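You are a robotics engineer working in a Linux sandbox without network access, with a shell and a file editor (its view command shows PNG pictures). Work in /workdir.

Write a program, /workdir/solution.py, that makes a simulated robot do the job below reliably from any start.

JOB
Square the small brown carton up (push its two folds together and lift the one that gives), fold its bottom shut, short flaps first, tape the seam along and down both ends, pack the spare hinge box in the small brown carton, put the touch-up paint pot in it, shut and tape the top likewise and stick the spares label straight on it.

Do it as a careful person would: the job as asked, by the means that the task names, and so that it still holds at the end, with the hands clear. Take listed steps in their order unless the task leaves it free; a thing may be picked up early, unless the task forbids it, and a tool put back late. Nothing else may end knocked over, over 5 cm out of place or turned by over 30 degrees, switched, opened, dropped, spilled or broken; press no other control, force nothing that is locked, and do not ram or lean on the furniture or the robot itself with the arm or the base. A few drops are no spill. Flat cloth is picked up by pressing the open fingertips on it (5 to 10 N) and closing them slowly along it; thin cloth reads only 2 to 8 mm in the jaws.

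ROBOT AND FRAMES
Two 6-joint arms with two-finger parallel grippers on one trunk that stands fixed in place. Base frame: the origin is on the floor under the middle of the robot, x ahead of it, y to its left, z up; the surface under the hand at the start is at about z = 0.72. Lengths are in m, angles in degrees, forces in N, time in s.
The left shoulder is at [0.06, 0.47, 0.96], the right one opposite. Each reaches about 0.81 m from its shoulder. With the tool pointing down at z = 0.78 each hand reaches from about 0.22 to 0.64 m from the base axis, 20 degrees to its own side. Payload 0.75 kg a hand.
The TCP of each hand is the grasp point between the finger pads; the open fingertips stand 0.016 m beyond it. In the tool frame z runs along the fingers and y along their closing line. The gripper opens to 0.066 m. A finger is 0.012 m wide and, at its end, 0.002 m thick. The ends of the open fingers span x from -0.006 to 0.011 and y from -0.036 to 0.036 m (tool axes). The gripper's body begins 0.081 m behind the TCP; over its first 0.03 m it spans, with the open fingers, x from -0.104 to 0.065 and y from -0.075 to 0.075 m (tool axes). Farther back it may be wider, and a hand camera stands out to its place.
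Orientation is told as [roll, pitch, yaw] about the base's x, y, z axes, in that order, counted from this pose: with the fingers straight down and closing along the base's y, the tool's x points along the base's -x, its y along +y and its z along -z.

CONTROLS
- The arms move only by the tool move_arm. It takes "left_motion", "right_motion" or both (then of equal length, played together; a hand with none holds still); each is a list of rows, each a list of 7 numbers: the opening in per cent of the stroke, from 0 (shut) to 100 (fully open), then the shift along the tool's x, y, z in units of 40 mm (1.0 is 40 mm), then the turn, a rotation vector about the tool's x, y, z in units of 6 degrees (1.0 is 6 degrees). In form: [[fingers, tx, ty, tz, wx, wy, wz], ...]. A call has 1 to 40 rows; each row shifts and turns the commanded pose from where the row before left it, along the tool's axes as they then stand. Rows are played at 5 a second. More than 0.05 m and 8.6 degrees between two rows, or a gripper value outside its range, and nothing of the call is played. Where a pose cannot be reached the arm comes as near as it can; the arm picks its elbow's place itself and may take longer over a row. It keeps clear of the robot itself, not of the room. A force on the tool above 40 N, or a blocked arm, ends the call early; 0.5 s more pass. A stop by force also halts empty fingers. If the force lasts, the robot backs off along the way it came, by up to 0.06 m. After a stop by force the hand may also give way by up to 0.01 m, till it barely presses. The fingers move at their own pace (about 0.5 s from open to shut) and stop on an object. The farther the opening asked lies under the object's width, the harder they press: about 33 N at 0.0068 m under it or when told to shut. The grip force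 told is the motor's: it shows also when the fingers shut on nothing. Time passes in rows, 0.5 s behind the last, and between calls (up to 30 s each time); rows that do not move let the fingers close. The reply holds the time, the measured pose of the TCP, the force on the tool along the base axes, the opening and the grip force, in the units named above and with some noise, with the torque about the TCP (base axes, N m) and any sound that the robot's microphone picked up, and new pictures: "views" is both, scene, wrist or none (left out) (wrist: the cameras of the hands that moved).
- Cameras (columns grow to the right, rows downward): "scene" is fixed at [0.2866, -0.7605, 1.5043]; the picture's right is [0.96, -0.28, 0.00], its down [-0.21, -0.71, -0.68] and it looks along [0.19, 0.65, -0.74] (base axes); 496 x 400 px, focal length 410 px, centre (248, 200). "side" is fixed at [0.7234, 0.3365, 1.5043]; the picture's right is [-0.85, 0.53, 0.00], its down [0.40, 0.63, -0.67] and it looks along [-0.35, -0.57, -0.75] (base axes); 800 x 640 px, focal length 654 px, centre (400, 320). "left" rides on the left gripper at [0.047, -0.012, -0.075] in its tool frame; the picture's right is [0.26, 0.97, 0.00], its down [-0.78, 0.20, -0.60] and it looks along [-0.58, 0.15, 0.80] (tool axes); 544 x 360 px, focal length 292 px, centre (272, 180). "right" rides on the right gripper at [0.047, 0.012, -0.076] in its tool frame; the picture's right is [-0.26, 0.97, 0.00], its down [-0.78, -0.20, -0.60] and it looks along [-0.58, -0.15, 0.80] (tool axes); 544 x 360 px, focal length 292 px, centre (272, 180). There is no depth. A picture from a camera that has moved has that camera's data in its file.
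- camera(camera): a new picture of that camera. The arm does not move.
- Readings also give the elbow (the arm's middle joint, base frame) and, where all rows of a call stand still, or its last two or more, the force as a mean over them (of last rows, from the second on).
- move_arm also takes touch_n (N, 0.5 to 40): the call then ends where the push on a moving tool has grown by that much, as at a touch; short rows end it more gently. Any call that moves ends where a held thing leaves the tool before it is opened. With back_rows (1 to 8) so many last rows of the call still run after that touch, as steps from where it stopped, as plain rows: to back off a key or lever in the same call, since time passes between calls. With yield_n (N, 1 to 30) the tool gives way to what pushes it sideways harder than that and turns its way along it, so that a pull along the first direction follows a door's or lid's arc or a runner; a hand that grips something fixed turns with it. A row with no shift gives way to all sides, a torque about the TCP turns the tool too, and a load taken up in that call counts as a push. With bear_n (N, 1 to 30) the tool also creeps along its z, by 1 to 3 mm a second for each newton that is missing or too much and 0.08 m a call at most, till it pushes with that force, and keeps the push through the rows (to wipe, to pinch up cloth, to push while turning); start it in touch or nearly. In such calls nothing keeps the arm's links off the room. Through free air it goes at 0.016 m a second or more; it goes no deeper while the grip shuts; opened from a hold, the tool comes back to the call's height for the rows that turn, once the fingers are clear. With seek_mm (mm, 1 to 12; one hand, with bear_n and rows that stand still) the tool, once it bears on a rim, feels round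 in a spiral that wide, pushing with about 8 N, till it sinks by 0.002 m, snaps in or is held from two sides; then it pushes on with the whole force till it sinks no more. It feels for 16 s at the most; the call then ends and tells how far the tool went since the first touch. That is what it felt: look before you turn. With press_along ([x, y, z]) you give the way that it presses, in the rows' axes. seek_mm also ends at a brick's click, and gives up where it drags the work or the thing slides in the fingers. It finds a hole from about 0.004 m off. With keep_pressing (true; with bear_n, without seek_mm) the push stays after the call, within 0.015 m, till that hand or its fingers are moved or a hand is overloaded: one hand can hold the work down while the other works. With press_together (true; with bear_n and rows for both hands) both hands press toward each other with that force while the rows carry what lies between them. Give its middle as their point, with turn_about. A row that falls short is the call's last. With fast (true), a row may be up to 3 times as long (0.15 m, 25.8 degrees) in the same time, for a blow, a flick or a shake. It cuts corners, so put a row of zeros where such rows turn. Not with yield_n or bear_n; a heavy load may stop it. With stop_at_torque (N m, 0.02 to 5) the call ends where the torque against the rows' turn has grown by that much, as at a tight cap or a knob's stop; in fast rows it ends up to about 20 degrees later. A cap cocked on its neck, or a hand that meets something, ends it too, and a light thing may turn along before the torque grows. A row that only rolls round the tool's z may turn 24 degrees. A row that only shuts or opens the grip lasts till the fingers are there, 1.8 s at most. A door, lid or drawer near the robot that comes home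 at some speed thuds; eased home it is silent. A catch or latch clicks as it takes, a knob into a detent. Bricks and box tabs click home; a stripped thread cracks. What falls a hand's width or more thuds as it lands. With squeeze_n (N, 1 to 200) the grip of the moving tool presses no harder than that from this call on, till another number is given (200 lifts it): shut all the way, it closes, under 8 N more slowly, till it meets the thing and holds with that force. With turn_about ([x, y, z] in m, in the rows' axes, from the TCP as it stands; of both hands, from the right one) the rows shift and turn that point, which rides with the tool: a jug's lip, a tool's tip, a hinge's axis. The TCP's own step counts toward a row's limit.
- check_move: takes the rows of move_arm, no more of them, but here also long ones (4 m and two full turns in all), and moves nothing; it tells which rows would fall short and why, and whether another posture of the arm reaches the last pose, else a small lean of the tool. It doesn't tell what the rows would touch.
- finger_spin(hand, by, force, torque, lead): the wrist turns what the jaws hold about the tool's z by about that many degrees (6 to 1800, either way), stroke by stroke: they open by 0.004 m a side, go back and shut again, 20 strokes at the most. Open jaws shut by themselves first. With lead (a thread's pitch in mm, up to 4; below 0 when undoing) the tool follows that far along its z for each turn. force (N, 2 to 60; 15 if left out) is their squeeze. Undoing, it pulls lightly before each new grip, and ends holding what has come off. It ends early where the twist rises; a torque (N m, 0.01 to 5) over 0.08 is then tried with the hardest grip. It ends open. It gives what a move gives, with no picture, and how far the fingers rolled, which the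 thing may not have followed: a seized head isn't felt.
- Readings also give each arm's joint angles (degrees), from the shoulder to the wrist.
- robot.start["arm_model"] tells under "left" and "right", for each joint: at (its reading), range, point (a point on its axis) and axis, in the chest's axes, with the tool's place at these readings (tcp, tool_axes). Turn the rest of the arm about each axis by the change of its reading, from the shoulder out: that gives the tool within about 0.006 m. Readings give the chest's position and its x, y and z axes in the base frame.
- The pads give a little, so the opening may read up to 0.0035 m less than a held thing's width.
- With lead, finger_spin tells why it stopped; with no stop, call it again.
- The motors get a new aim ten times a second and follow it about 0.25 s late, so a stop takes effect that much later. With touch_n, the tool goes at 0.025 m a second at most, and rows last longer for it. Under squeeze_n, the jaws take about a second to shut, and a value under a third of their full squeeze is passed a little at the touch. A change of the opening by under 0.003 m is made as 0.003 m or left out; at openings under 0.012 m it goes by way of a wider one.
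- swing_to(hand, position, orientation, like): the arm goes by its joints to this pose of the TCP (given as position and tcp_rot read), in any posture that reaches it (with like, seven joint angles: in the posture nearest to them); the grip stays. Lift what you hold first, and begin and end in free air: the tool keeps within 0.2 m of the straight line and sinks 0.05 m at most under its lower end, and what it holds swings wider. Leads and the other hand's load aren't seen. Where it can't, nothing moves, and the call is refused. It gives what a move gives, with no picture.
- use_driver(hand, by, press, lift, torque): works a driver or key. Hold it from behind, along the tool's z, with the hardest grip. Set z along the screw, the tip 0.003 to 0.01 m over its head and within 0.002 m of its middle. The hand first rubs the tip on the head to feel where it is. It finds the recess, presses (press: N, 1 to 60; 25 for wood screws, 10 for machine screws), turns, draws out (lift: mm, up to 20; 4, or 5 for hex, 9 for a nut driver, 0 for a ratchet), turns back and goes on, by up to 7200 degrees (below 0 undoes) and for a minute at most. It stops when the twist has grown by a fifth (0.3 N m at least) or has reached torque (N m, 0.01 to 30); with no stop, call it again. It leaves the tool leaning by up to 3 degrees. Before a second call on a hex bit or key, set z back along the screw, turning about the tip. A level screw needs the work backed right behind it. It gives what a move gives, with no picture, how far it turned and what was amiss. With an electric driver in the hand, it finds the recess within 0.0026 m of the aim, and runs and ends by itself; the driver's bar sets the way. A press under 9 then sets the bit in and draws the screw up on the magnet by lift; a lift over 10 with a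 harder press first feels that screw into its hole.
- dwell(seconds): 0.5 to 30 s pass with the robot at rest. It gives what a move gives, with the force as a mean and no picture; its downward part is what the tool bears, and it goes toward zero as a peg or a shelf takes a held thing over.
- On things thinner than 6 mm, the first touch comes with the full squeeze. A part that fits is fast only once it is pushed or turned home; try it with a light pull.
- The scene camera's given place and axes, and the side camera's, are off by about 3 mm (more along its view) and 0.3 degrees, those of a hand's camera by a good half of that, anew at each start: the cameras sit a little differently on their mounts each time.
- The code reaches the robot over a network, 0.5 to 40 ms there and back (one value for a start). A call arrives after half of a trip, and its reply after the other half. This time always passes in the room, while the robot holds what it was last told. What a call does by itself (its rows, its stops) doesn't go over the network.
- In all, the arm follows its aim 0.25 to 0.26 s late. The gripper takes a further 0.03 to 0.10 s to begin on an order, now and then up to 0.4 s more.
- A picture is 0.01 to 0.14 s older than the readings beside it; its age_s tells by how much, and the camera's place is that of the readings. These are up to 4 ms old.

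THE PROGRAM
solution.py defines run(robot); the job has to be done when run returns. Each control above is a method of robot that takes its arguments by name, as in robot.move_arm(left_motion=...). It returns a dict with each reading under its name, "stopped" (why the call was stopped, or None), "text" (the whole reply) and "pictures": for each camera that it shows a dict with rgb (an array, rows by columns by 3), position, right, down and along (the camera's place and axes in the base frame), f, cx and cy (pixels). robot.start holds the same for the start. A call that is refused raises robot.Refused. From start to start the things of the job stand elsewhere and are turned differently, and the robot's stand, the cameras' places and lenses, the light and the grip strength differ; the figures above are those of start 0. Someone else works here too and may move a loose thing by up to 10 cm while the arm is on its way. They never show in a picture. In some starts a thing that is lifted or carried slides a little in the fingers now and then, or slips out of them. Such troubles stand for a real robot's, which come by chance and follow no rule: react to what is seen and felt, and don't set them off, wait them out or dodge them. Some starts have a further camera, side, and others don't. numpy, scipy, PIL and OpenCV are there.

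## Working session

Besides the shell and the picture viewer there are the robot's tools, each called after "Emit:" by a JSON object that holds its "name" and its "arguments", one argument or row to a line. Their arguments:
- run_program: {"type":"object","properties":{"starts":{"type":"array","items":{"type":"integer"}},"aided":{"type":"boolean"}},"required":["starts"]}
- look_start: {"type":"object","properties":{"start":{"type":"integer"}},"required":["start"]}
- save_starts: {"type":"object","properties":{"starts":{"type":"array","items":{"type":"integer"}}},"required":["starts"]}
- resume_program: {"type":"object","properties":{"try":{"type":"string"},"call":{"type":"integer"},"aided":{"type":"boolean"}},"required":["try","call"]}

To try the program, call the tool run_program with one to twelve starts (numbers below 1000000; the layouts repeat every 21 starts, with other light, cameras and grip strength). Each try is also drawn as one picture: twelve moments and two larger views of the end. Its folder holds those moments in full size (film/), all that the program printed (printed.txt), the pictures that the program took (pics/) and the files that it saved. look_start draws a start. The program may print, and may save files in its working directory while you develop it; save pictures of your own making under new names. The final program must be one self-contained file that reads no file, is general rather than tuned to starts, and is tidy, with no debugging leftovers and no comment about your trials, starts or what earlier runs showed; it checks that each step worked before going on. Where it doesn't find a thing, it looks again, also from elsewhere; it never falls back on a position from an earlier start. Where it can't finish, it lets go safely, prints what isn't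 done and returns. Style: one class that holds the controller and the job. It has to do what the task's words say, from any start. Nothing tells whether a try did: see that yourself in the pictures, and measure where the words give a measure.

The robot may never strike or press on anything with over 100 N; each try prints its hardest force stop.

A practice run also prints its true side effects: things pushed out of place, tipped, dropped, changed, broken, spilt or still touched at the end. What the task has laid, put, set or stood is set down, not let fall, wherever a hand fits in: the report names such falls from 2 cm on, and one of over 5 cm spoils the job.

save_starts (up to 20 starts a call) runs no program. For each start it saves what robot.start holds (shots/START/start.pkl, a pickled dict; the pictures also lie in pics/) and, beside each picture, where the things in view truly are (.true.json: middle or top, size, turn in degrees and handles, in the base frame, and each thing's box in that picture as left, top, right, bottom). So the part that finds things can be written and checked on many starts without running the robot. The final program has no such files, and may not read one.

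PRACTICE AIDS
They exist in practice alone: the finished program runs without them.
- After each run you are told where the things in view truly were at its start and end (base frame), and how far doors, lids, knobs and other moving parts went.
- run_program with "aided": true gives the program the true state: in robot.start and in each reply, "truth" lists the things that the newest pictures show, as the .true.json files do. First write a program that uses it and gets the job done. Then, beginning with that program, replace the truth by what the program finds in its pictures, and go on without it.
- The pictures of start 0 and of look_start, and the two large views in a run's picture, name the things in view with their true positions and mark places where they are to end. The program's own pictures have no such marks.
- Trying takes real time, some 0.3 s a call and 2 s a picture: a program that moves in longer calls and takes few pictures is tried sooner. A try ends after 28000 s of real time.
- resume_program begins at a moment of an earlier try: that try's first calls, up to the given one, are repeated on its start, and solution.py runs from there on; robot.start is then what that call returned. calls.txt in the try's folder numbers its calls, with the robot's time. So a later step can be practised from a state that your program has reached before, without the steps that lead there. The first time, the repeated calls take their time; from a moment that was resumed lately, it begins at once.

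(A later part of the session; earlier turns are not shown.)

Emit:
{"name": "resume_program", "arguments": {
  "try": "019_start10",
  "call": 71,
  "aided": true
}}

```text
start 10: the program ran to its end; ended at 154 s after 21 calls; force stops 0; side effects: spares carton back is still touched; picture: runs/021_start10/film.png
truly, at the start (base frame, m): small brown carton middle [0.42, -0.015, 0.722], turned -85.0 degrees; spare hinge box middle [0.453, -0.429, 0.741], turned -104.0 degrees; small brown carton inside top [0.375, -0.019, 0.808], turned -85.0 degrees; touch-up paint pot middle [0.56, -0.414, 0.748], turned -125.0 degrees; spares label middle [0.587, 0.168, 0.795], turned -119.0 degrees; small brown carton back wall middle [0.436, -0.184, 0.732], turned to 178.0 degrees (shut 90.0, open 0.0); small brown carton back top flap middle [0.529, -0.175, 0.732], turned to 0.0 degrees (shut 90.0, open 0.0); small brown carton back bottom flap middle [0.342, -0.192, 0.732], turned to 0.0 degrees (shut 90.0, open 0.0); small brown carton left bottom flap middle [0.327, 0.012, 0.729], turned to 0.0 degrees (shut 90.0, open 0.0); small brown carton front bottom flap middle [0.326, -0.023, 0.722], turned to 0.0 degrees (shut 90.0, open 0.0); small brown carton left wall middle [0.416, 0.02, 0.729], turned to 2.0 degrees (shut 90.0, open 0.0); red tape gun middle [0.434, -0.557, 0.749], turned -1.0 degrees; small brown carton left top flap middle [0.506, 0.029, 0.729], turned to 0.0 degrees (shut 90.0, open 0.0); carton leaflet middle [0.799, -0.185, 0.853], turned -92.0 degrees; small brown carton front top flap middle [0.513, -0.006, 0.722], turned to 0.0 degrees (shut 90.0, open 0.0)
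truly, at the end (base frame, m): small brown carton middle [0.372, -0.098, 0.856], turned -26.0 degrees; spare hinge box middle [0.453, -0.429, 0.741], turned -104.0 degrees; small brown carton inside top [0.41, -0.02, 0.901], turned -26.0 degrees; touch-up paint pot middle [0.56, -0.414, 0.748], turned -125.0 degrees; spares label middle [0.587, 0.168, 0.795], turned -119.0 degrees; small brown carton left bottom flap middle [0.33, 0.011, 0.946], turned to 0.0 degrees (shut 90.0, open 0.0); small brown carton front bottom flap middle [0.372, -0.098, 0.95], turned to 0.7 degrees (shut 90.0, open 0.0); small brown carton left wall middle [0.33, 0.011, 0.856], turned to 64.6 degrees (shut 90.0, open 0.0); small brown carton back bottom flap middle [0.506, 0.011, 0.95], turned to 0.9 degrees (shut 90.0, open 0.0); small brown carton back wall middle [0.506, 0.012, 0.856], turned to 115.4 degrees (shut 90.0, open 0.0); small brown carton right bottom flap middle [0.548, -0.096, 0.946], turned to 1.0 degrees (shut 90.0, open 0.0); small brown carton left top flap middle [0.33, 0.011, 0.767], turned to -0.0 degrees (shut 90.0, open 0.0); small brown carton right wall middle [0.548, -0.097, 0.856], turned to 64.6 degrees (shut 90.0, open 0.0); small brown carton front top flap middle [0.372, -0.097, 0.763], turned to 1.4 degrees (shut 90.0, open 0.0); small brown carton back top flap middle [0.506, 0.012, 0.763], turned to 0.1 degrees (shut 90.0, open 0.0); small brown carton right top flap middle [0.548, -0.097, 0.767], turned to 0.2 degrees (shut 90.0, open 0.0)
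truly, parts that move: small brown carton back wall turns from 90 (shut) to 0 (open) degrees: 178 at the start, 84.7 to 178 on the way, 115.4 at the end; small brown carton back top flap turns from 90 (shut) to 0 (open) degrees: 0 at the start, 0 to 0.3 on the way, 0.1 at the end; small brown carton back bottom flap turns from 90 (shut) to 0 (open) degrees: 0 at the start, 0 to 1 on the way, 0.9 at the end; small brown carton left bottom flap turns from 90 (shut) to 0 (open) degrees: 0 at the start, 0 to 0 on the way, 0 at the end; small brown carton front bottom flap turns from 90 (shut) to 0 (open) degrees: 0 at the start, 0 to 0.8 on the way, 0.7 at the end; small brown carton left wall turns from 90 (shut) to 0 (open) degrees: 2 at the start, 2 to 95.3 on the way, 64.6 at the end; small brown carton left top flap turns from 90 (shut) to 0 (open) degrees: 0 at the start, 0 to 0 on the way, -0 at the end; small brown carton front top flap turns from 90 (shut) to 0 (open) degrees: 0 at the start, 0 to 1.8 on the way, 1.4 at the end
[ 0.433 -0.014  0.809] [-0.283  0.959  0.   ] [0. 0. 1.] [0.959 0.283 0.   ]
#77 touch C[0.435, -0.013, 0.722] yaw-73.0 tilt0 wall 89.1 L[4. 3. 3.][-3.  4.  5.] R[ 2. -6. -1.][ 6.  1. -8.]
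#78 held C[0.436, -0.015, 0.722] yaw-73.0 tilt0 wall 89.8 L[4. 2. 3.][-6. 12.  2.] R[ 3. -5. -1.][  6. -10.  -6.]
#80 lift C[0.433, -0.014, 0.769] yaw-74.0 tilt0 wall 89.4 L[ 2.  4. -1.][  1.   5. -11.] R[-1. -4. -3.][ 8. -7. -7.]
#81 roll C[0.403, -0.027, 0.784] yaw-75.0 tilt15 wall 89.1 L[1. 3. 1.][-4. 10. -9.] R[ 1. -4. -1.][10. -7. -7.]
#83 roll C[0.372, -0.038, 0.803] yaw-78.0 tilt30 wall 88.9 L[-1.  2. -0.][-3. 10. -9.] R[ 1. -5. -2.][10. -8. -7.]
#85 roll C[0.35, -0.045, 0.818] yaw-74.0 tilt44 wall 83.5 L[-2.  1. -0.][-2.  7. -7.] R[ 0. -5. -1.][ 8. -6. -6.]
#87 roll C[0.375, -0.087, 0.856] yaw-29.0 tilt90 wall 64.9 L[-13. -12.   5.][-6.  3.  2.] R[-16.  14.  -1.][-0.  1. -4.]
#89 roll C[0.374, -0.088, 0.856] yaw-29.0 tilt90 wall 64.7 L[-14. -11.   5.][-6.  4.  2.] R[-14.  14.   3.][-3.  0. -2.]
#91 roll C[0.372, -0.098, 0.856] yaw-26.0 tilt90 wall 64.6 L[-16. -12.   4.][-7.  4.  2.] R[-10.  13.   4.][1. 1. 2.]
```

```bash
cd /workdir && ls && ls src dev runs
```

```text
b.sh
dev
dry.py
mk.py
pics
runs
shots
solution.py
src
start0
tmp
tools_montage.py
dev:
car.py
dev.py
e1.py
e10.py
e11.py
e12.py
e13.py
e2.py
e3.py
e4.py
e5.py
e6.py
e7.py
e8.py
e9.py
gun.py
lib.py
lib0.py
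vis0.py

runs:
002_start0
003_start14
004_start10
005_start10
006_start10
007_start10
008_start10
008_start16
009_start10
010_start10
011_start10
012_start10
013_start10
014_start10
015_start10
016_start10
017_start10
018_start10
019_start10
020_start10
021_start10

src:
a_geom.py
b_cam.py
m_ctl.py
```

```bash
cd /workdir && cat src/a_geom.py src/b_cam.py src/m_ctl.py
```

```text
"""Make up, pack, tape and label the small brown carton with two arms."""
import itertools

import cv2
import numpy as np
from scipy import ndimage
from scipy.optimize import least_squares
from scipy.spatial.transform import Rotation

HANDS = ('left', 'right')
X, Y, Z = np.eye(3)
TABLE = 0.72


# ---------------------------------------------------------------- geometry

def vec(*a):
    return np.array(a, float)


def norm(v):
    return float(np.linalg.norm(v))


def unit(v):
    v = np.asarray(v, float)
    return v / np.linalg.norm(v)


def cosd(a):
    return np.cos(np.radians(a))


def sind(a):
    return np.sin(np.radians(a))


def wrap(a, period=360.0):
    return (a + period / 2) % period - period / 2


def heading(v):
    return float(np.degrees(np.arctan2(v[1], v[0])))


def rotvec(v):
    """Rotation matrix of a rotation vector in radians."""
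    return cv2.Rodrigues(np.asarray(v, float))[0]


def rot(axis, degrees):
    return rotvec(axis * (np.radians(degrees) / norm(axis)))


def log_rot(R):
    return Rotation.from_matrix(R).as_rotvec()


def angle_between(Ra, Rb):
    return float(np.degrees(np.arccos(np.clip((np.sum(Ra * Rb) - 1) / 2, -1, 1))))


def frame(z, x=None, y=None):
    """Axes with the given z, and x or y as near to the given direction as can be."""
    z = unit(z)
    if y is None:
        x = unit(np.asarray(x, float) - z * np.dot(x, z))
        return np.column_stack([x, np.cross(z, x), z])
    y = unit(np.asarray(y, float) - z * np.dot(y, z))
    return np.column_stack([np.cross(y, z), y, z])


# -------------------------------------------------------------------- arms

DOWN = np.diag([-1.0, 1.0, -1.0])
SHOULDER = {'left': vec(0.06, 0.47, 0.96), 'right': vec(0.06, -0.47, 0.96)}
JOINT_SIGN = {'left': vec(-1, 1, 1, -1, 1, -1), 'right': vec(1, 1, 1, 1, 1, 1)}
JOINT_LOW = vec(-175, -104, 2, -175, -105, -175)
JOINT_HIGH = vec(175, 70, 178, 175, 126, 175)
UPPER_ARM = vec(0.0595, 0, 0.3)
FOREARM = 0.3
WRIST_TO_TCP = 0.1998
TIP = 0.016
CAMERA_MOUNT = {
    'left': (vec(0.0468, -0.0124, -0.0753), frame([-0.577, 0.153, 0.802], x=[0.256, 0.967, 0])),
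    'right': (vec(0.0468, 0.0124, -0.0757), frame([-0.577, -0.153, 0.802], x=[-0.256, 0.967, 0])),
}


def links(hand, q, error=None):
    """TCP, tool axes, elbow and wrist at the joint readings q.

    error: joint offsets (degrees), shift (mm) and tilt (degrees) of the arm's foot, link lengths (mm).
    """
    shoulder, upper, forearm, R = SHOULDER[hand], UPPER_ARM, FOREARM, np.eye(3)
    if error is not None:
        q = q + error[:6]
        shoulder = shoulder + error[6:9] * 1e-3
        R = rotvec(np.radians([error[9], error[10], 0]))
        upper, forearm = upper + vec(error[11], 0, error[12]) * 1e-3, forearm + error[13] * 1e-3
    q = np.asarray(q, float) * JOINT_SIGN[hand]
    R = R @ rot(Z, q[0]) @ rot(Y, q[1])
    elbow = shoulder + R @ upper
    R = R @ rot(Y, q[2])
    wrist = elbow + R[:, 2] * forearm
    R = R @ rot(Z, q[3]) @ rot(Y, q[4]) @ rot(Z, q[5])
    return wrist + R[:, 2] * WRIST_TO_TCP, R, elbow, wrist


def fk(hand, q, error=None):
    return links(hand, q, error)[:2]


def corrected(hand, q, error, p, R):
    """The true pose of something on the tool that the motors read as (p, R)."""
    (p_read, R_read), (p_true, R_true) = fk(hand, q), fk(hand, q, error)
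    turn = R_true @ R_read.T
    return p_true + turn @ (p - p_read), turn @ R


def ik_all(hand, p, R):
    """Both wrist postures for a pose (elbow up); none where it is out of reach."""
    w = p - R[:, 2] * WRIST_TO_TCP - SHOULDER[hand]
    upper = norm(UPPER_ARM)
    lean = np.degrees(np.arctan2(UPPER_ARM[0], UPPER_ARM[2]))
    c = (w @ w - upper ** 2 - FOREARM ** 2) / (2 * upper * FOREARM)
    if abs(c) > 1:
        return []
    bend = np.degrees(np.arccos(c))
    q1, q3 = heading(w), bend + lean
    q2 = np.degrees(np.arctan2(np.hypot(w[0], w[1]), w[2])
                    - np.arctan2(FOREARM * sind(bend), upper + FOREARM * cosd(bend))) - lean
    M = (rot(Z, q1) @ rot(Y, q2 + q3)).T @ R
    q5 = np.degrees(np.arccos(np.clip(M[2, 2], -1, 1)))
    q4, q6 = heading(M[:, 2]), heading([-M[2, 0], M[2, 1]])
    return [vec(q1, q2, q3, q4, q5, q6) * JOINT_SIGN[hand],
            vec(q1, q2, q3, wrap(q4 + 180), -q5, wrap(q6 + 180)) * JOINT_SIGN[hand]]


def ik(hand, p, R, near, error):
    """The joint readings, in the posture nearest to near, that truly bring the tool to a pose; or None."""
    aim_p, aim_R, q = p, R, near + error[:6]
    for _ in range(3):
        choices = ik_all(hand, aim_p, aim_R)
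        if not choices:
            return None
        q = min(choices, key=lambda c: np.abs(c - q).sum())
        got_p, got_R = fk(hand, q - error[:6], error)
        aim_p, aim_R = aim_p + p - got_p, R @ got_R.T @ aim_R
    return q - error[:6]


def joint_torques(hand, q, force, point):
    """The torques with which the joints exert a force at a point given in the tool's axes."""
    def place(angles):
        p, R = fk(hand, angles)
        return p + R @ point
    here = place(q)
    return np.array([(place(q + e * 0.01) - here) @ force for e in np.eye(6)]) / np.radians(0.01)


def joint_margin(q):
    return min((q - JOINT_LOW).min(), (JOINT_HIGH - q).min())


# ----------------------------------------------------------------- cameras

# Where the open fingers lie in the right hand's picture, in units of the focal length from its centre.
FINGER_SHADOWS = [[(-0.3, -0.19), (-0.26, -0.06), (-0.4, 0.9), (-1.3, 0.9), (-1.3, 0.3)],
                  [(0.27, -0.36), (1.3, -0.3), (1.3, 0.9), (0.85, 0.9), (0.27, -0.2)]]


def project(view, points):
    """Pixel coordinates (pixel centres at whole numbers) of base-frame points."""
    d = (np.asarray(points, float) - view['p']) @ view['R']
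    return d[..., :2] / np.maximum(d[..., 2:], 1e-3) * view['f'] + view['c']


def rays(view, pixels):
    d = (np.asarray(pixels, float) - view['c']) / view['f']
    return np.concatenate([d, np.ones_like(d[..., :1])], -1) @ view['R'].T


def on_level(view, pixels, z):
    """Where the rays through these pixels meet the height z."""
    d = rays(view, pixels)
    return view['p'] + d * (z - view['p'][2]) / np.minimum(d[..., 2:], -1e-3)


def make_view(name, picture, q=None):
    """A picture with its camera's data, the joint readings and the mask of what the fingers leave free."""
    rgb = np.ascontiguousarray(picture['rgb'])
    view = dict(name=name, rgb=rgb, q=q, f=picture['f'], c=vec(picture['cx'], picture['cy']) - 0.5,
                p0=np.array(picture['position'], float), R0=frame(picture['along'], x=picture['right']),
                free=np.ones(rgb.shape[:2], np.uint8))
    view['p'], view['R'] = view['p0'], view['R0']
    if name in HANDS:
        mirror = vec(1 if name == 'right' else -1, 1)
        for shadow in FINGER_SHADOWS:
            cv2.fillPoly(view['free'], [np.int32(np.array(shadow) * mirror * view['f'] + view['c'])], 0)
    return view


def camera_pose(view, error):
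    """A camera's true pose, given its mounting error and, for a hand's camera, the arm's errors."""
    p, R = view['p0'], view['R0']
    if view['q'] is not None:
        p, R = corrected(view['name'], view['q'], error[6:], p, R)
    return p + R @ error[:3] * 1e-3, R @ rotvec(np.radians(error[3:6]))


def features(view):
    if 'features' not in view:
        grey = cv2.cvtColor(view['rgb'], cv2.COLOR_RGB2GRAY)
        grey = cv2.createCLAHE(2.0, (4, 4)).apply(cv2.GaussianBlur(grey, (0, 0), 0.6))
        sift = cv2.SIFT_create(1500, contrastThreshold=0.02, enable_precise_upscale=True)
        points, descriptors = sift.detectAndCompute(grey, view['free'])
        if descriptors is None:
            points, descriptors = [], np.zeros((0, 128), np.float32)
        view['features'] = (np.array([k.pt for k in points]).reshape(-1, 2),
                            np.sqrt(descriptors / (descriptors.sum(1, keepdims=True) + 1e-6)))
    return view['features']


def epipolar_error(a, b, da, db):
    """How far, in pixels, rays da from view a and db from view b miss each other."""
    base = b['p'] - a['p']
    na, nb = np.cross(base, da), np.cross(base, db)
    spread = (np.sum((na @ b['R'][:, :2]) ** 2, -1) / b['f'] ** 2
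              + np.sum((nb @ a['R'][:, :2]) ** 2, -1) / a['f'] ** 2)
    return np.sum(na * db, -1) / np.sqrt(spread + 1e-18)


def match(a, b, gate):
    """Pixel pairs that look alike in two views and lie within gate pixels of each other's epipolar line."""
    (pa, fa), (pb, fb) = features(a), features(b)
    if min(len(pa), len(pb)) < 3:
        return pa[:0], pb[:0]
    distance = np.sqrt(np.maximum(2 - 2 * fa @ fb.T, 0))
    best = distance.argmin(1)
    two = np.partition(distance, 1, axis=1)[:, :2]
    keep = (distance.argmin(0)[best] == np.arange(len(pa))) & (two[:, 0] < 0.85 * two[:, 1]) & (two[:, 0] < 0.5)
    pa, pb = pa[keep], pb[best[keep]]
    keep = np.abs(epipolar_error(a, b, rays(a, pa), rays(b, pb))) < gate
    return pa[keep], pb[keep]


def triangulate(a, b, pa, pb):
    da, db = rays(a, pa), rays(b, pb)
    n = np.cross(da, db)
    base, area = b['p'] - a['p'], np.sum(n * n, -1) + 1e-12
    ta, tb = np.sum(np.cross(base, db) * n, -1) / area, np.sum(np.cross(base, da) * n, -1) / area
    return (a['p'] + da * ta[:, None] + b['p'] + db * tb[:, None]) / 2, np.minimum(ta, tb)


# ------------------------------------------------------------ the controller

# Spread of the unknowns: camera mount (mm, degrees), then the arm's errors as links() takes them.
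ARM_SPREAD = vec(*[1.7] * 3, *[0.17] * 3, 1.2, 0.6, 0.8, 3, 2, 3, 3, 3, 2, 0.25, 0.25, 1.5, 1.5, 1.5)
ERROR_SPREAD = {'left': ARM_SPREAD, 'right': ARM_SPREAD, 'scene': vec(3, 3, 6, 0.3, 0.3, 0.3)}
# The joints come to rest this far from their aim: always the same way (sag), and against their motion.
SAG = {'left': vec(0, 0.45, 0.15, 0, 0.1, 0), 'right': vec(0, 0.45, 0.15, 0, 0.1, 0)}
STIFFNESS = vec(1.0, 3.2, 3.2, 1.0, 1.0, 1.0)
FRICTION = vec(0.03, 0.65, 0.5, 0.35, 0.22, 0.18)
SURVEY = {
    'left': [(63, 16, 94, -14, 58, 2), (64, 10, 81, -21, 83, -8), (22, 40, 45, 23, 110, -53),
             (29, -16, 104, 4, 72, -68), (-4, 1, 122, 79, 85, 6), (-2, 22, 83, 75, 94, 41),
             (53, 2, 106, 4, 30, 128), (52, 12, 98, 0, 72, 40)],
    'right': [(43, -15, 108, -2, 70, 91), (31, -16, 138, 48, 33, 27), (-25, 27, 75, 72, 105, 56),
              (-49, -15, 124, 61, 102, 10), (31, 47, 40, -5, 109, -29), (54, -3, 114, -55, 94, -40),
              (-17, -33, 121, 2, 68, -97), (0, -8, 112, 0, 78, -5)],
}
OPEN, SHUT = 100.0, 0.0


class Job:
    """Controller and job. Poses are true poses (p, R) in the base frame; the arms' errors are calibrated out."""

    def __init__(self, robot):
        self.robot = robot
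        self.reply = robot.start
        self.error = {name: np.zeros(len(spread)) for name, spread in ERROR_SPREAD.items()}
        self.grip = {hand: OPEN for hand in HANDS}
        self.command, self.goal, self.trim, self.way, self.press = {}, {}, {}, {}, {}
        self.load = {hand: (0.0, np.zeros(3)) for hand in HANDS}
        for hand in HANDS:
            self.start_from_reading(hand)

    # ----- readings

    def call(self, control, **arguments):
        reply = getattr(self.robot, control)(**arguments)
        if 'left_position' in reply:
            self.reply = reply
        return reply

    def joints(self, hand):
        return np.delete(np.array(self.reply[hand + '_joint angles'], float), 2)

    def read_pose(self, hand):
        turn = Rotation.from_euler('xyz', self.reply[hand + '_tcp_rot'], degrees=True).as_matrix()
        return np.array(self.reply[hand + '_position'], float), turn @ DOWN

    def pose(self, hand):
        """Where the tool truly is."""
        return corrected(hand, self.joints(hand), self.error[hand][6:], *self.read_pose(hand))

    def aim(self, hand):
        """Where the tool was last sent."""
        return fk(hand, self.goal[hand], self.error[hand][6:])

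    def opening(self, hand):
        return self.reply[hand + '_opening']

    def force(self, hand):
        return np.array(self.reply[hand + '_wrist_force'], float)

    def start_from_reading(self, hand):
        self.command[hand] = self.read_pose(hand)
        self.goal[hand] = self.joints(hand)
        self.trim[hand] = np.zeros(6)
        self.way[hand] = np.zeros(6)
        self.press[hand] = np.zeros(3)

    # ----- motion

    def solve(self, hand, pose, near=None):
        q = ik(hand, pose[0], pose[1], self.goal[hand] if near is None else near, self.error[hand][6:])
        if q is None or joint_margin(q) < 1:
            raise RuntimeError(f'the {hand} hand cannot reach {np.round(pose[0], 3)} {q if q is None else q.round()}')
        return q

    def room(self, hand, q, poses):
        """How freely, in degrees, the joints go from q through these poses; below 0 where they cannot."""
        at, room = fk(hand, q, self.error[hand][6:]), joint_margin(q)
        for pose in poses:
            for between in self.line(at, pose, self.steps(at, pose, 1.0)):
                new = ik(hand, *between, q, self.error[hand][6:])
                if new is None:
                    return -99
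                room, q = min(room, joint_margin(new), 60 - np.abs(new - q).max()), new
            at = pose
        return room

    def posture(self, hand, poses):
        """Joint readings for the first pose, in a wrist posture that lasts through the others."""
        choices = [ik(hand, *poses[0], q, self.error[hand][6:]) for q in ik_all(hand, *poses[0])]
        choices = [(self.room(hand, q, poses[1:]), q) for q in choices if q is not None]
        if not choices or max(room for room, q in choices) < 1:
            raise RuntimeError(f'the {hand} hand cannot reach {np.round(poses[0][0], 3)} {[(round(r), q.round()) for r, q in choices]}')
        return max(choices, key=lambda c: min(c[0], 15) - np.abs(c[1] - self.goal[hand]).max() / 30)[1]

    @staticmethod
    def line(a, b, n):
        turn = log_rot(a[1].T @ b[1])
        return [(a[0] + (b[0] - a[0]) * k / n, a[1] @ rotvec(turn * k / n)) for k in range(1, n + 1)]

    @staticmethod
    def steps(a, b, speed):
        """How many rows the way from pose a to pose b takes; at speed 1 a row is 30 mm or 6.5 degrees."""
        return max(1, int(np.ceil(max(norm(b[0] - a[0]) / 0.03, angle_between(a[1], b[1]) / 6.5) / speed - 1e-3)))

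    def by_joints(self, hand, q_from, q_to, speed=1.0):
        poses = [fk(hand, q_from + (q_to - q_from) * k / 8) for k in range(9)]
        pace = max(max(norm(b[0] - a[0]) / 0.03, angle_between(a[1], b[1]) / 6.5) for a, b in zip(poses, poses[1:]))
        n = max(1, int(np.ceil(max(pace * 8, np.abs(q_to - q_from).max() / 10) / speed)))
        return [q_from + (q_to - q_from) * k / n for k in range(1, n + 1)]

    def by_lines(self, ways, speed=1.0):
        """Joint rows along straight lines through the poses of ways {hand: poses}, the hands in step."""
        rows = {hand: [] for hand in ways}
        at = {hand: self.aim(hand) for hand in ways}
        for leg in range(max(len(poses) for poses in ways.values())):
            to = {hand: poses[min(leg, len(poses) - 1)] for hand, poses in ways.items()}
            n = max(self.steps(at[hand], to[hand], speed) for hand in ways)
            for hand in ways:
                for pose in self.line(at[hand], to[hand], n):
                    last = rows[hand][-1] if rows[hand] else self.goal[hand]
                    q = self.solve(hand, pose, last)
                    if np.abs(q - last).max() > 75:
                        raise RuntimeError(f'the {hand} wrist would flip over at {np.round(pose[0], 3)}')
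                    rows[hand].append(q)
            at = to
        return rows

    def lead(self, hand, q, press):
        """How far the soft joints must be aimed ahead to bear their load and to press (N, tool axes)."""
        weight, centre = self.load[hand]
        torques = np.zeros(6)
        if weight:
            torques += joint_torques(hand, q, Z * weight, centre)
        if press.any():
            torques += joint_torques(hand, q, fk(hand, q)[1] @ press, Z * TIP)
        return torques / STIFFNESS - SAG[hand] + self.trim[hand]

    def play(self, rows, grip=None, press=None, rest=0, **options):
        """Plays joint rows {hand: [q]}, aiming ahead of sag and friction. Tells whether they all ran.

        press {hand: force in the tool's axes} is reached over the first rows and lasts till it is changed.
        """
        self.grip.update(grip or {})
        before = dict(self.press)
        self.press.update(press or {})
        count = max(len(qs) for qs in rows.values()) + rest
        motions, states = {}, {}
        for hand, qs in rows.items():
            (p0, R0), q0, way = self.command[hand], self.goal[hand], self.way[hand]
            motions[hand], states[hand] = [], []
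            for k, q in enumerate(list(qs) + [qs[-1] if len(qs) else q0] * (count - len(qs))):
                way = np.clip(way + (q - q0) / 0.3, -1, 1)
                force = before[hand] + (self.press[hand] - before[hand]) * min(1, (k + 1) / min(count, 4))
                p, R = fk(hand, q + self.lead(hand, q, force) + FRICTION * way) if len(qs) else (p0, R0)
                shift, turn = R0.T @ (p - p0), np.degrees(log_rot(R0.T @ R))
                shift, turn = shift * min(1, 0.049 / (norm(shift) + 1e-9)), turn * min(1, 8.5 / (norm(turn) + 1e-9))
                motions[hand].append([self.grip[hand], *(shift / 0.04).tolist(), *(turn / 6).tolist()])
                p0, R0, q0 = p0 + R0 @ shift, R0 @ rotvec(np.radians(turn)), q
                states[hand].append(((p0, R0), q0, way))
        for first in range(0, count, 40):
            last = min(first + 40, count) - 1
            for hand in rows:
                self.command[hand], self.goal[hand], self.way[hand] = states[hand][last]
            reply = self.call('move_arm', **{hand + '_motion': motions[hand][first:last + 1] for hand in rows},
                              **options)
            if reply['stopped'] or 'out of reach' in reply['text']:
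                for hand in rows:
                    self.start_from_reading(hand)
                return False
        return True

    def move(self, speed=1.0, left=None, right=None, **options):
        """Moves one hand or both along straight lines; each is given a pose or a list of poses."""
        ways = {hand: way if isinstance(way, list) else [way]
                for hand, way in zip(HANDS, (left, right)) if way is not None}
        return self.play(self.by_lines(ways, speed), **options)

    def shift(self, hand, step, speed=1.0, **options):
        p, R = self.aim(hand)
        return self.move(speed, **{hand: (p + step, R)}, **options)

    def swing(self, left=None, right=None, speed=1.0, **options):
        """Moves one hand or both by their joints, in free air: to joint readings, to a pose,
        or to the first of a list of poses that are to follow."""
        rows = {}
        for hand, to in zip(HANDS, (left, right)):
            if to is not None:
                self.trim[hand] = np.zeros(6)
                q = to if isinstance(to, np.ndarray) else self.posture(hand, to if isinstance(to, list) else [to])
                rows[hand] = self.by_joints(hand, self.goal[hand], q, speed)
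        return self.play(rows, **options)

    def settle(self, *hands, within=0.0015):
        """Makes up for what the soft joints lag behind their goal. For use in free air."""
        for _ in range(3):
            off = [hand for hand in hands if norm(self.pose(hand)[0] - self.aim(hand)[0]) > within
                   or angle_between(self.pose(hand)[1], self.aim(hand)[1]) > 1.0]
            if not off:
                break
            for hand in off:
                lag = np.clip(self.goal[hand] - self.joints(hand), -2, 2)
                lag[np.abs(lag) < 0.08] = 0
                self.trim[hand] = np.clip(self.trim[hand] + 0.9 * lag, -2, 2)
                self.way[hand] = np.clip(self.way[hand] + lag / 0.3, -1, 1)
            self.play({hand: [self.goal[hand]] for hand in off}, rest=1)

    def fingers(self, left=None, right=None, **options):
        grip = {hand: value for hand, value in zip(HANDS, (left, right)) if value is not None}
        self.play({hand: [] for hand in grip}, grip=grip, rest=3, **options)

    # ----- cameras

    def placed(self, view):
        view['p'], view['R'] = camera_pose(view, self.error[view['name']])
        return view

    def look(self, name):
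        picture = self.call('camera', camera=name)['pictures'][name]
        return self.placed(make_view(name, picture, self.joints(name) if name in HANDS else None))

    def survey(self):
        """Pictures of the table from many postures of both arms."""
        views = []
        for k, (left, right) in enumerate(zip(SURVEY['left'], SURVEY['right'])):
            self.swing(vec(*left), vec(*right), speed=1.2, rest=2)
            views += [self.look(hand) for hand in HANDS]
            if k == 3:
                views.append(self.look('scene'))
        return views

    def calibrate(self, views, extra=None):
        """Finds the errors of the arms and cameras that make the pictures agree with each other.

        extra() may give further residuals, in units of their spread, that depend on the views' poses.
        """
        names = list(ERROR_SPREAD)
        spread = np.concatenate([ERROR_SPREAD[name] for name in names])
        cuts = np.cumsum([len(ERROR_SPREAD[name]) for name in names])[:-1]
        pairs = [(a, b, *match(a, b, 6 if extra else 50)) for a, b in itertools.combinations(views, 2)]
        pairs = [pair for pair in pairs if len(pair[2]) >= 6]

        def residuals(x):
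            self.error = dict(zip(names, np.split(x, cuts)))
            for view in views:
                self.placed(view)
            misses = [epipolar_error(a, b, rays(a, pa), rays(b, pb)) for a, b, pa, pb in pairs]
            return np.concatenate(misses + [extra() if extra else []])

        x = np.concatenate([self.error[name] for name in names])
        for scale in (1, 1) if extra else (20, 10, 5, 2.5, 1.5, 1, 1):
            r = residuals(x)
            jacobian = np.array([(residuals(x + e * 1e-3) - r) / 1e-3 for e in np.eye(len(x))]).T
            step = np.zeros(len(x))
            for _ in range(8):
                weight = 1 / (1 + ((r + jacobian @ step) / scale) ** 2) ** 2 / max(scale, 1.5) ** 2
                step = -np.linalg.solve(jacobian.T @ (jacobian * weight[:, None]) + np.diag(spread ** -2.0),
                                        jacobian.T @ (weight * r) + x / spread ** 2)
            x = x + step
        return int(np.sum(np.abs(residuals(x)) < 1.5))
```

```bash
cd /workdir && cat mk.py dry.py dev/dev.py dev/gun.py dev/car.py
```

```text
#!/usr/bin/env python3
"""mk.py exp1.py [exp2.py ...] [@try:call]  -> solution.py (dev build)"""
import sys,glob,pickle,base64
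src=''.join(open(f).read() for f in sorted(glob.glob('/workdir/src/[a-y]_*.py')))
state=None; files=[]
for a in sys.argv[1:]:
    if a[0]=='@':
        t,n=a[1:].split(':'); d=glob.glob(f'/workdir/runs/{t}*')[0]
        state=base64.b64encode(pickle.load(open(d+'/states.pkl','rb'))[int(n)]).decode(); print(d)
    else: files.append(a)
out=src+f'\nSTATE={state!r}\n'+open('/workdir/dev/dev.py').read()+''.join(open(f).read() for f in files)
compile(out,'solution.py','exec'); open('/workdir/solution.py','w').write(out)
#!/usr/bin/env python3
"""dry.py [start] : run solution.py against a kinematic stand-in (no physics) to catch reach errors"""
import sys,pickle,base64,os,numpy as np,importlib.util,glob,json
from scipy.spatial.transform import Rotation
sp=importlib.util.spec_from_file_location('sol','/workdir/solution.py'); S=importlib.util.module_from_spec(sp); sp.loader.exec_module(S)
os.chdir('/workdir/tmp')
class R:
    class Refused(Exception): pass
    def __init__(s):
        i=int(sys.argv[1]) if len(sys.argv)>1 else 10
        st=pickle.load(open(f'/workdir/shots/{i}/start.pkl','rb')); s.pics=st['pictures']; s.g={}
        s.q={h:np.delete(np.array(st[h+'_joint angles']),2) for h in S.HANDS}
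        T={}
        if getattr(S,'STATE',None):
            d=pickle.loads(base64.b64decode(S.STATE)); s.q={h:d['goal'][h].copy() for h in S.HANDS}; s.cmd=dict(d['command'])
        else:
            s.cmd={h:S.fk(h,s.q[h]) for h in S.HANDS}
            for f in glob.glob(f'/workdir/shots/{i}/pics/*.true.json'):
                for t in json.load(open(f))['things']: T[t['name']]=t
        s.T=list(T.values()); s.t=0; s.start=s.reply(); s.start['pictures']=s.pics
    def reply(s):
        r=dict(stopped=None,text='time_s: 0',truth=s.T,pictures={},time_s=s.t)
        for h in S.HANDS:
            p,Rm=S.fk(h,s.q[h]); r[h+'_position']=list(p); r[h+'_tcp_rot']=list(Rotation.from_matrix(Rm@S.DOWN).as_euler('xyz',degrees=True))
            r[h+'_joint angles']=list(np.insert(s.q[h],2,0)); r[h+'_opening']=s.g.get(h,.02); r[h+'_wrist_force']=[0,0,0]; r[h+'_torque']=[0,0,0]
        return r
    def move_arm(s,**k):
        for h in S.HANDS:
            for row in k.get(h+'_motion') or []:
                p,Rm=s.cmd[h]; s.cmd[h]=p,Rm=p+Rm@np.array(row[1:4])*.04,Rm@S.rotvec(np.radians(np.array(row[4:])*6))
                c=S.ik_all(h,p,Rm)
                if c: s.q[h]=min(c,key=lambda q:np.abs(q-s.q[h]).sum())+S.SAG[h]
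        s.t+=.5+.2*max(len(k.get(h+'_motion') or []) for h in S.HANDS)
        return s.reply()
    def camera(s,camera): r=s.reply(); r['pictures']={camera:s.pics[camera]}; return r
    def dwell(s,seconds): return s.reply()
if hasattr(S,'Dev'):
    S.Dev.cal=lambda s:s.survey()
    if os.environ.get('V') is None: S.Dev.rep=S.Dev.state=lambda *a,**k:None
S.run(R())

import pickle, base64, traceback, copy
np.set_printoptions(precision=3,suppress=True,linewidth=200)
class Dev(Job):
    def __init__(s,robot):
        s.T={}; s.n=0; s.states={}; s.log=[]
        Job.__init__(s,robot)
        if STATE: s.__dict__.update(pickle.loads(base64.b64decode(STATE)))
        s.truth(robot.start)
    def truth(s,r):
        for t in r.get('truth') or []: s.T[t['name'].replace('small brown carton','C')]=t
    def snap(s): s.states[s.n]=pickle.dumps({k:v for k,v in s.__dict__.items() if k not in('robot','reply','states','views','log')})
    def call(s,control,**kw):
        r=Job.call(s,control,**kw); s.n+=1; s.truth(r)
        if r['stopped']: print(f'#{s.n} STOP',r['stopped'][:90])
        for l in r['text'].split('\n'):
            if l.split(':')[0] not in KNOWN and not l.startswith(('left_','right_','stopped')) and 'joints allow' not in l: print(f'#{s.n} TEXT',l[:200])
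        if control=='move_arm' and not r['stopped']: s.log.append({h:(s.command[h],s.joints(h),s.force(h),r[h+'_torque'],s.way[h]) for h in HANDS})
        s.snap(); return r
    def play(s,*a,**k):
        ok=Job.play(s,*a,**k); s.snap(); return ok
    def rep(s,h,tag=''):
        p,R=s.pose(h); pc,Rc=s.aim(h)
        print(f"#{s.n} {tag} {h[0]} p{p} e{((p-pc)*1000).round(0)} F{s.force(h).round()} q{s.joints(h).round(0)} o{s.opening(h)}")
    def state(s,tag=''):
        T=s.T; g=lambda k:(lambda v:'-' if v is None else str(round(v)))(T.get(k,{}).get('now'))
        c=T.get('C',{})
        print(f"#{s.n} {tag} C{c.get('centre')} yaw {c.get('yaw')} tilt {c.get('tilt')} wall {g('C left wall')} botLRFB",*[g(f'C {a} bottom flap') for a in('left','right','front','back')],'top',*[g(f'C {a} top flap') for a in('left','right','front','back')])
    def pic(s,*names):
        for n in names: s.call('camera',camera=n)
    def cal(s):
        s.views=s.survey(); n=s.calibrate(s.views); print('cal',n,*[s.error[h][6:].round(1) for h in HANDS]); s.snap()
KNOWN={'stops so far','time_s','chest position','chest axes','taken'}
def run(robot):
    c=Dev(robot)
    try: experiment(c)
    except Exception as e: print('ERROR',[f'{f.name}:{f.lineno}' for f in traceback.extract_tb(e.__traceback__)[1:]],repr(e))
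    pickle.dump(c.states,open('states.pkl','wb')); pickle.dump(c.log,open('log.pkl','wb'))
ROLLER=vec(.141,-.05,0); GRASP=vec(-.062,-.018,-.002); GAM=30
GT=frame([sind(GAM),0,-cosd(GAM)],y=[0,1,0])
def gunR(travel,beta):
    t=unit(travel); u=-t*cosd(beta)-Z*sind(beta); v=-t*sind(beta)+Z*cosd(beta)
    return np.column_stack([u,v,np.cross(u,v)])
def gun_tool(roller,Rg): return roller+Rg@(GRASP-ROLLER),Rg@GT
def gstate(c,tag=''):
    g=c.T['red tape gun']; ce=vec(*g['centre']); hd=vec(*g['handles'][0])
    p,R=c.pose('right'); Rg=R@GT.T; o=p-Rg@GRASP
    print(f"#{c.n} {tag} gun ce{(Rg.T@(ce-o)*1000).round()} he{(Rg.T@(hd-o-Rg@vec(-.094,-.017,0))*1000).round()} roller{o+Rg@ROLLER} low {g['foot_top_z'][0]} F{c.force('right').round()} T{c.reply['right_torque']}")
def pick_gun(c):
    g=c.T['red tape gun']; o=vec(*g['centre']); Rg=rot(Z,g['yaw'])
    p=o+Rg@GRASP; R=Rg@GT
    c.swing(right=(p+vec(0,0,.10),R),grip={'right':80}); c.move(.6,right=(p,R)); c.settle('right'); c.rep('right')
    c.fingers(right=SHUT); gstate(c)
    c.shift('right',Z*.15,.6); c.rep('right'); gstate(c)
def gun_true(c,h='right'):
    """gun pose in tool frame from truth"""
    g=c.T['red tape gun']; ce=vec(*g['centre']); hd=vec(*g['handles'][0])
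    p,R=c.pose(h); v=R[:,1]*c.__dict__.get('gsign',1)
    u=unit(ce-hd-v*.017); v=unit(v-u*(u@v)); Rg=np.column_stack([u,v,np.cross(u,v)])
    c.ginh=(R.T@(ce-p),R.T@Rg); return ce,Rg
def gtool(c,roller,Rg):
    o,G=c.ginh; R=Rg@G.T
    return roller-Rg@ROLLER-R@o,R
def groller(c,h='right'):
    p,R=c.pose(h); o,G=c.ginh
    return p+R@(o+G@ROLLER)
def lookat(hand,eye,target,up=Z):
    """tool pose that puts the hand camera at eye looking at target"""
    cp,cR=CAMERA_MOUNT[hand]
    Rc=frame(target-eye,y=-up); R=Rc@cR.T
    return eye-R@cp,R
def spy(c,hand,eye,target,low=.80):
    """joints that put the hand camera at eye looking at target, any roll, wrist high"""
    best=None
    for a in range(0,360,15):
        z=unit(target-eye); up=rot(z,a)@(Z if abs(z[2])<.95 else X)
        p,R=lookat(hand,eye,target,up)
        try: q=c.posture(hand,[(p,R)])
        except RuntimeError: continue
        pts=[p+R@vec(*v) for v in((0,.036,.016),(0,-.036,.016),(-.104,0,-.081),(.065,0,-.081),(0,.075,-.081),(0,-.075,-.081),(0,0,-.2))]
        if min(v[2] for v in pts)<low: continue
        s=-R[2,2]+min(joint_margin(q),20)/40
        if best is None or s>best[0]: best=s,q
    if best is None: raise RuntimeError('no spy pose')
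    return best[1]
def cframe(c):
    C=c.T['C']; o=vec(*C['centre']); o[2]=.72
    Rc=rot(Z,C['yaw']+90); return o,Rc
def tip(p,R,y=0,x=0): return p-R@vec(x,y,TIP),R
def square(c,last=92):
    o,Rc=cframe(c); P=lambda x,y,z:o+Rc@vec(x,y,z)
    RL=lambda t:Rc@frame([0,-sind(t),-cosd(t)],x=[0,-1,0])
    RR=lambda t:Rc@frame([0,sind(t),-cosd(t)],x=[-1,0,0])   # y axis = +y/up: outer finger is -y
    L=lambda y,z,t:tip(P(0,y,z),RL(t),x=.006)
    Rt=lambda y,z,t:tip(P(0,y,z),RR(t),y=-.034)
    c.swing(left=L(.15,.12,8),right=Rt(-.31,.12,30),grip={'left':SHUT,'right':OPEN})
    c.move(left=L(.14,.015,8),right=Rt(-.305,.015,30)); c.settle('left','right')
    c.move(.3,left=L(.135,.002,8),right=Rt(-.30,.002,30)); c.rep('left'); c.rep('right')
    c.move(.2,left=L(.121,.002,8),right=Rt(-.278,.002,30)); c.rep('left'); c.rep('right'); c.state()
    def both(a):
        r=np.interp(a,[0,30,60,90],[.158,.15,.135,.125]); s=np.interp(a,[50,90],[0,.07]); tl=np.interp(a,[50,90],[8,22]); tr=np.interp(a,[20,90],[30,45])
        return L(.121-s*cosd(a)+.002*(s>0),.002+s*sind(a),tl),Rt(-.12-r*cosd(a)-.002*sind(a),.002+r*sind(a),tr)
    for a0,a1 in((0,15),(15,30),(30,60),(60,last)):
        w=[both(a) for a in np.linspace(a0,a1,5)[1:]]
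        c.move(.5,left=[x[0] for x in w],right=[x[1] for x in w]); c.rep('left'); c.rep('right'); c.state(a1)
    c.pic('side')
def brief(c,tag):
    T=c.T; C=T['C']; e=lambda h:((c.pose(h)[0]-c.aim(h)[0])*1000).round()
    print(f"#{c.n} {tag} C{C['centre']} yaw{C['yaw']} tilt{C['tilt']} wall {T['C left wall']['now']} L{e('left')}{c.force('left').round()} R{e('right')}{c.force('right').round()}")
def cpose(c):
    """true middle of the tube and axes: ex (toward left wall), ey (front->back), ez (bottom->top)"""
    g=lambda k:vec(*c.T['C '+k]['centre'])
    l,r=g('left wall'),g('right wall'); m=(l+r)/2
    ex=unit(l-r); ez=-vec(*c.T['C back wall']['axis']); ez=unit(ez-ex*(ez@ex)); ey=unit(g('back wall')-m); ey=unit(ey-ex*(ey@ex)-ez*(ey@ez))
    return m,ex,ey,ez
def pinch_poses(m,a,hw,l,lam,xs=(1,1)):
    out={}
    for h,s,f in zip(HANDS,(1,-1),xs):
        R=frame(-s*a*cosd(lam)+l*sind(lam),x=l*f); out[h]=tip(m+s*a*hw,R,x=.005*f)
    return out
def carried(P,m,m2,Rot): return {h:(m2+Rot@(p-m),Rot@R) for h,(p,R) in P.items()}
def hold(c,P,a,F): c.move(left=P['left'],right=P['right'],press={h:P[h][1].T@(-s*a*F) for h,s in zip(HANDS,(1,-1))},rest=3)
```

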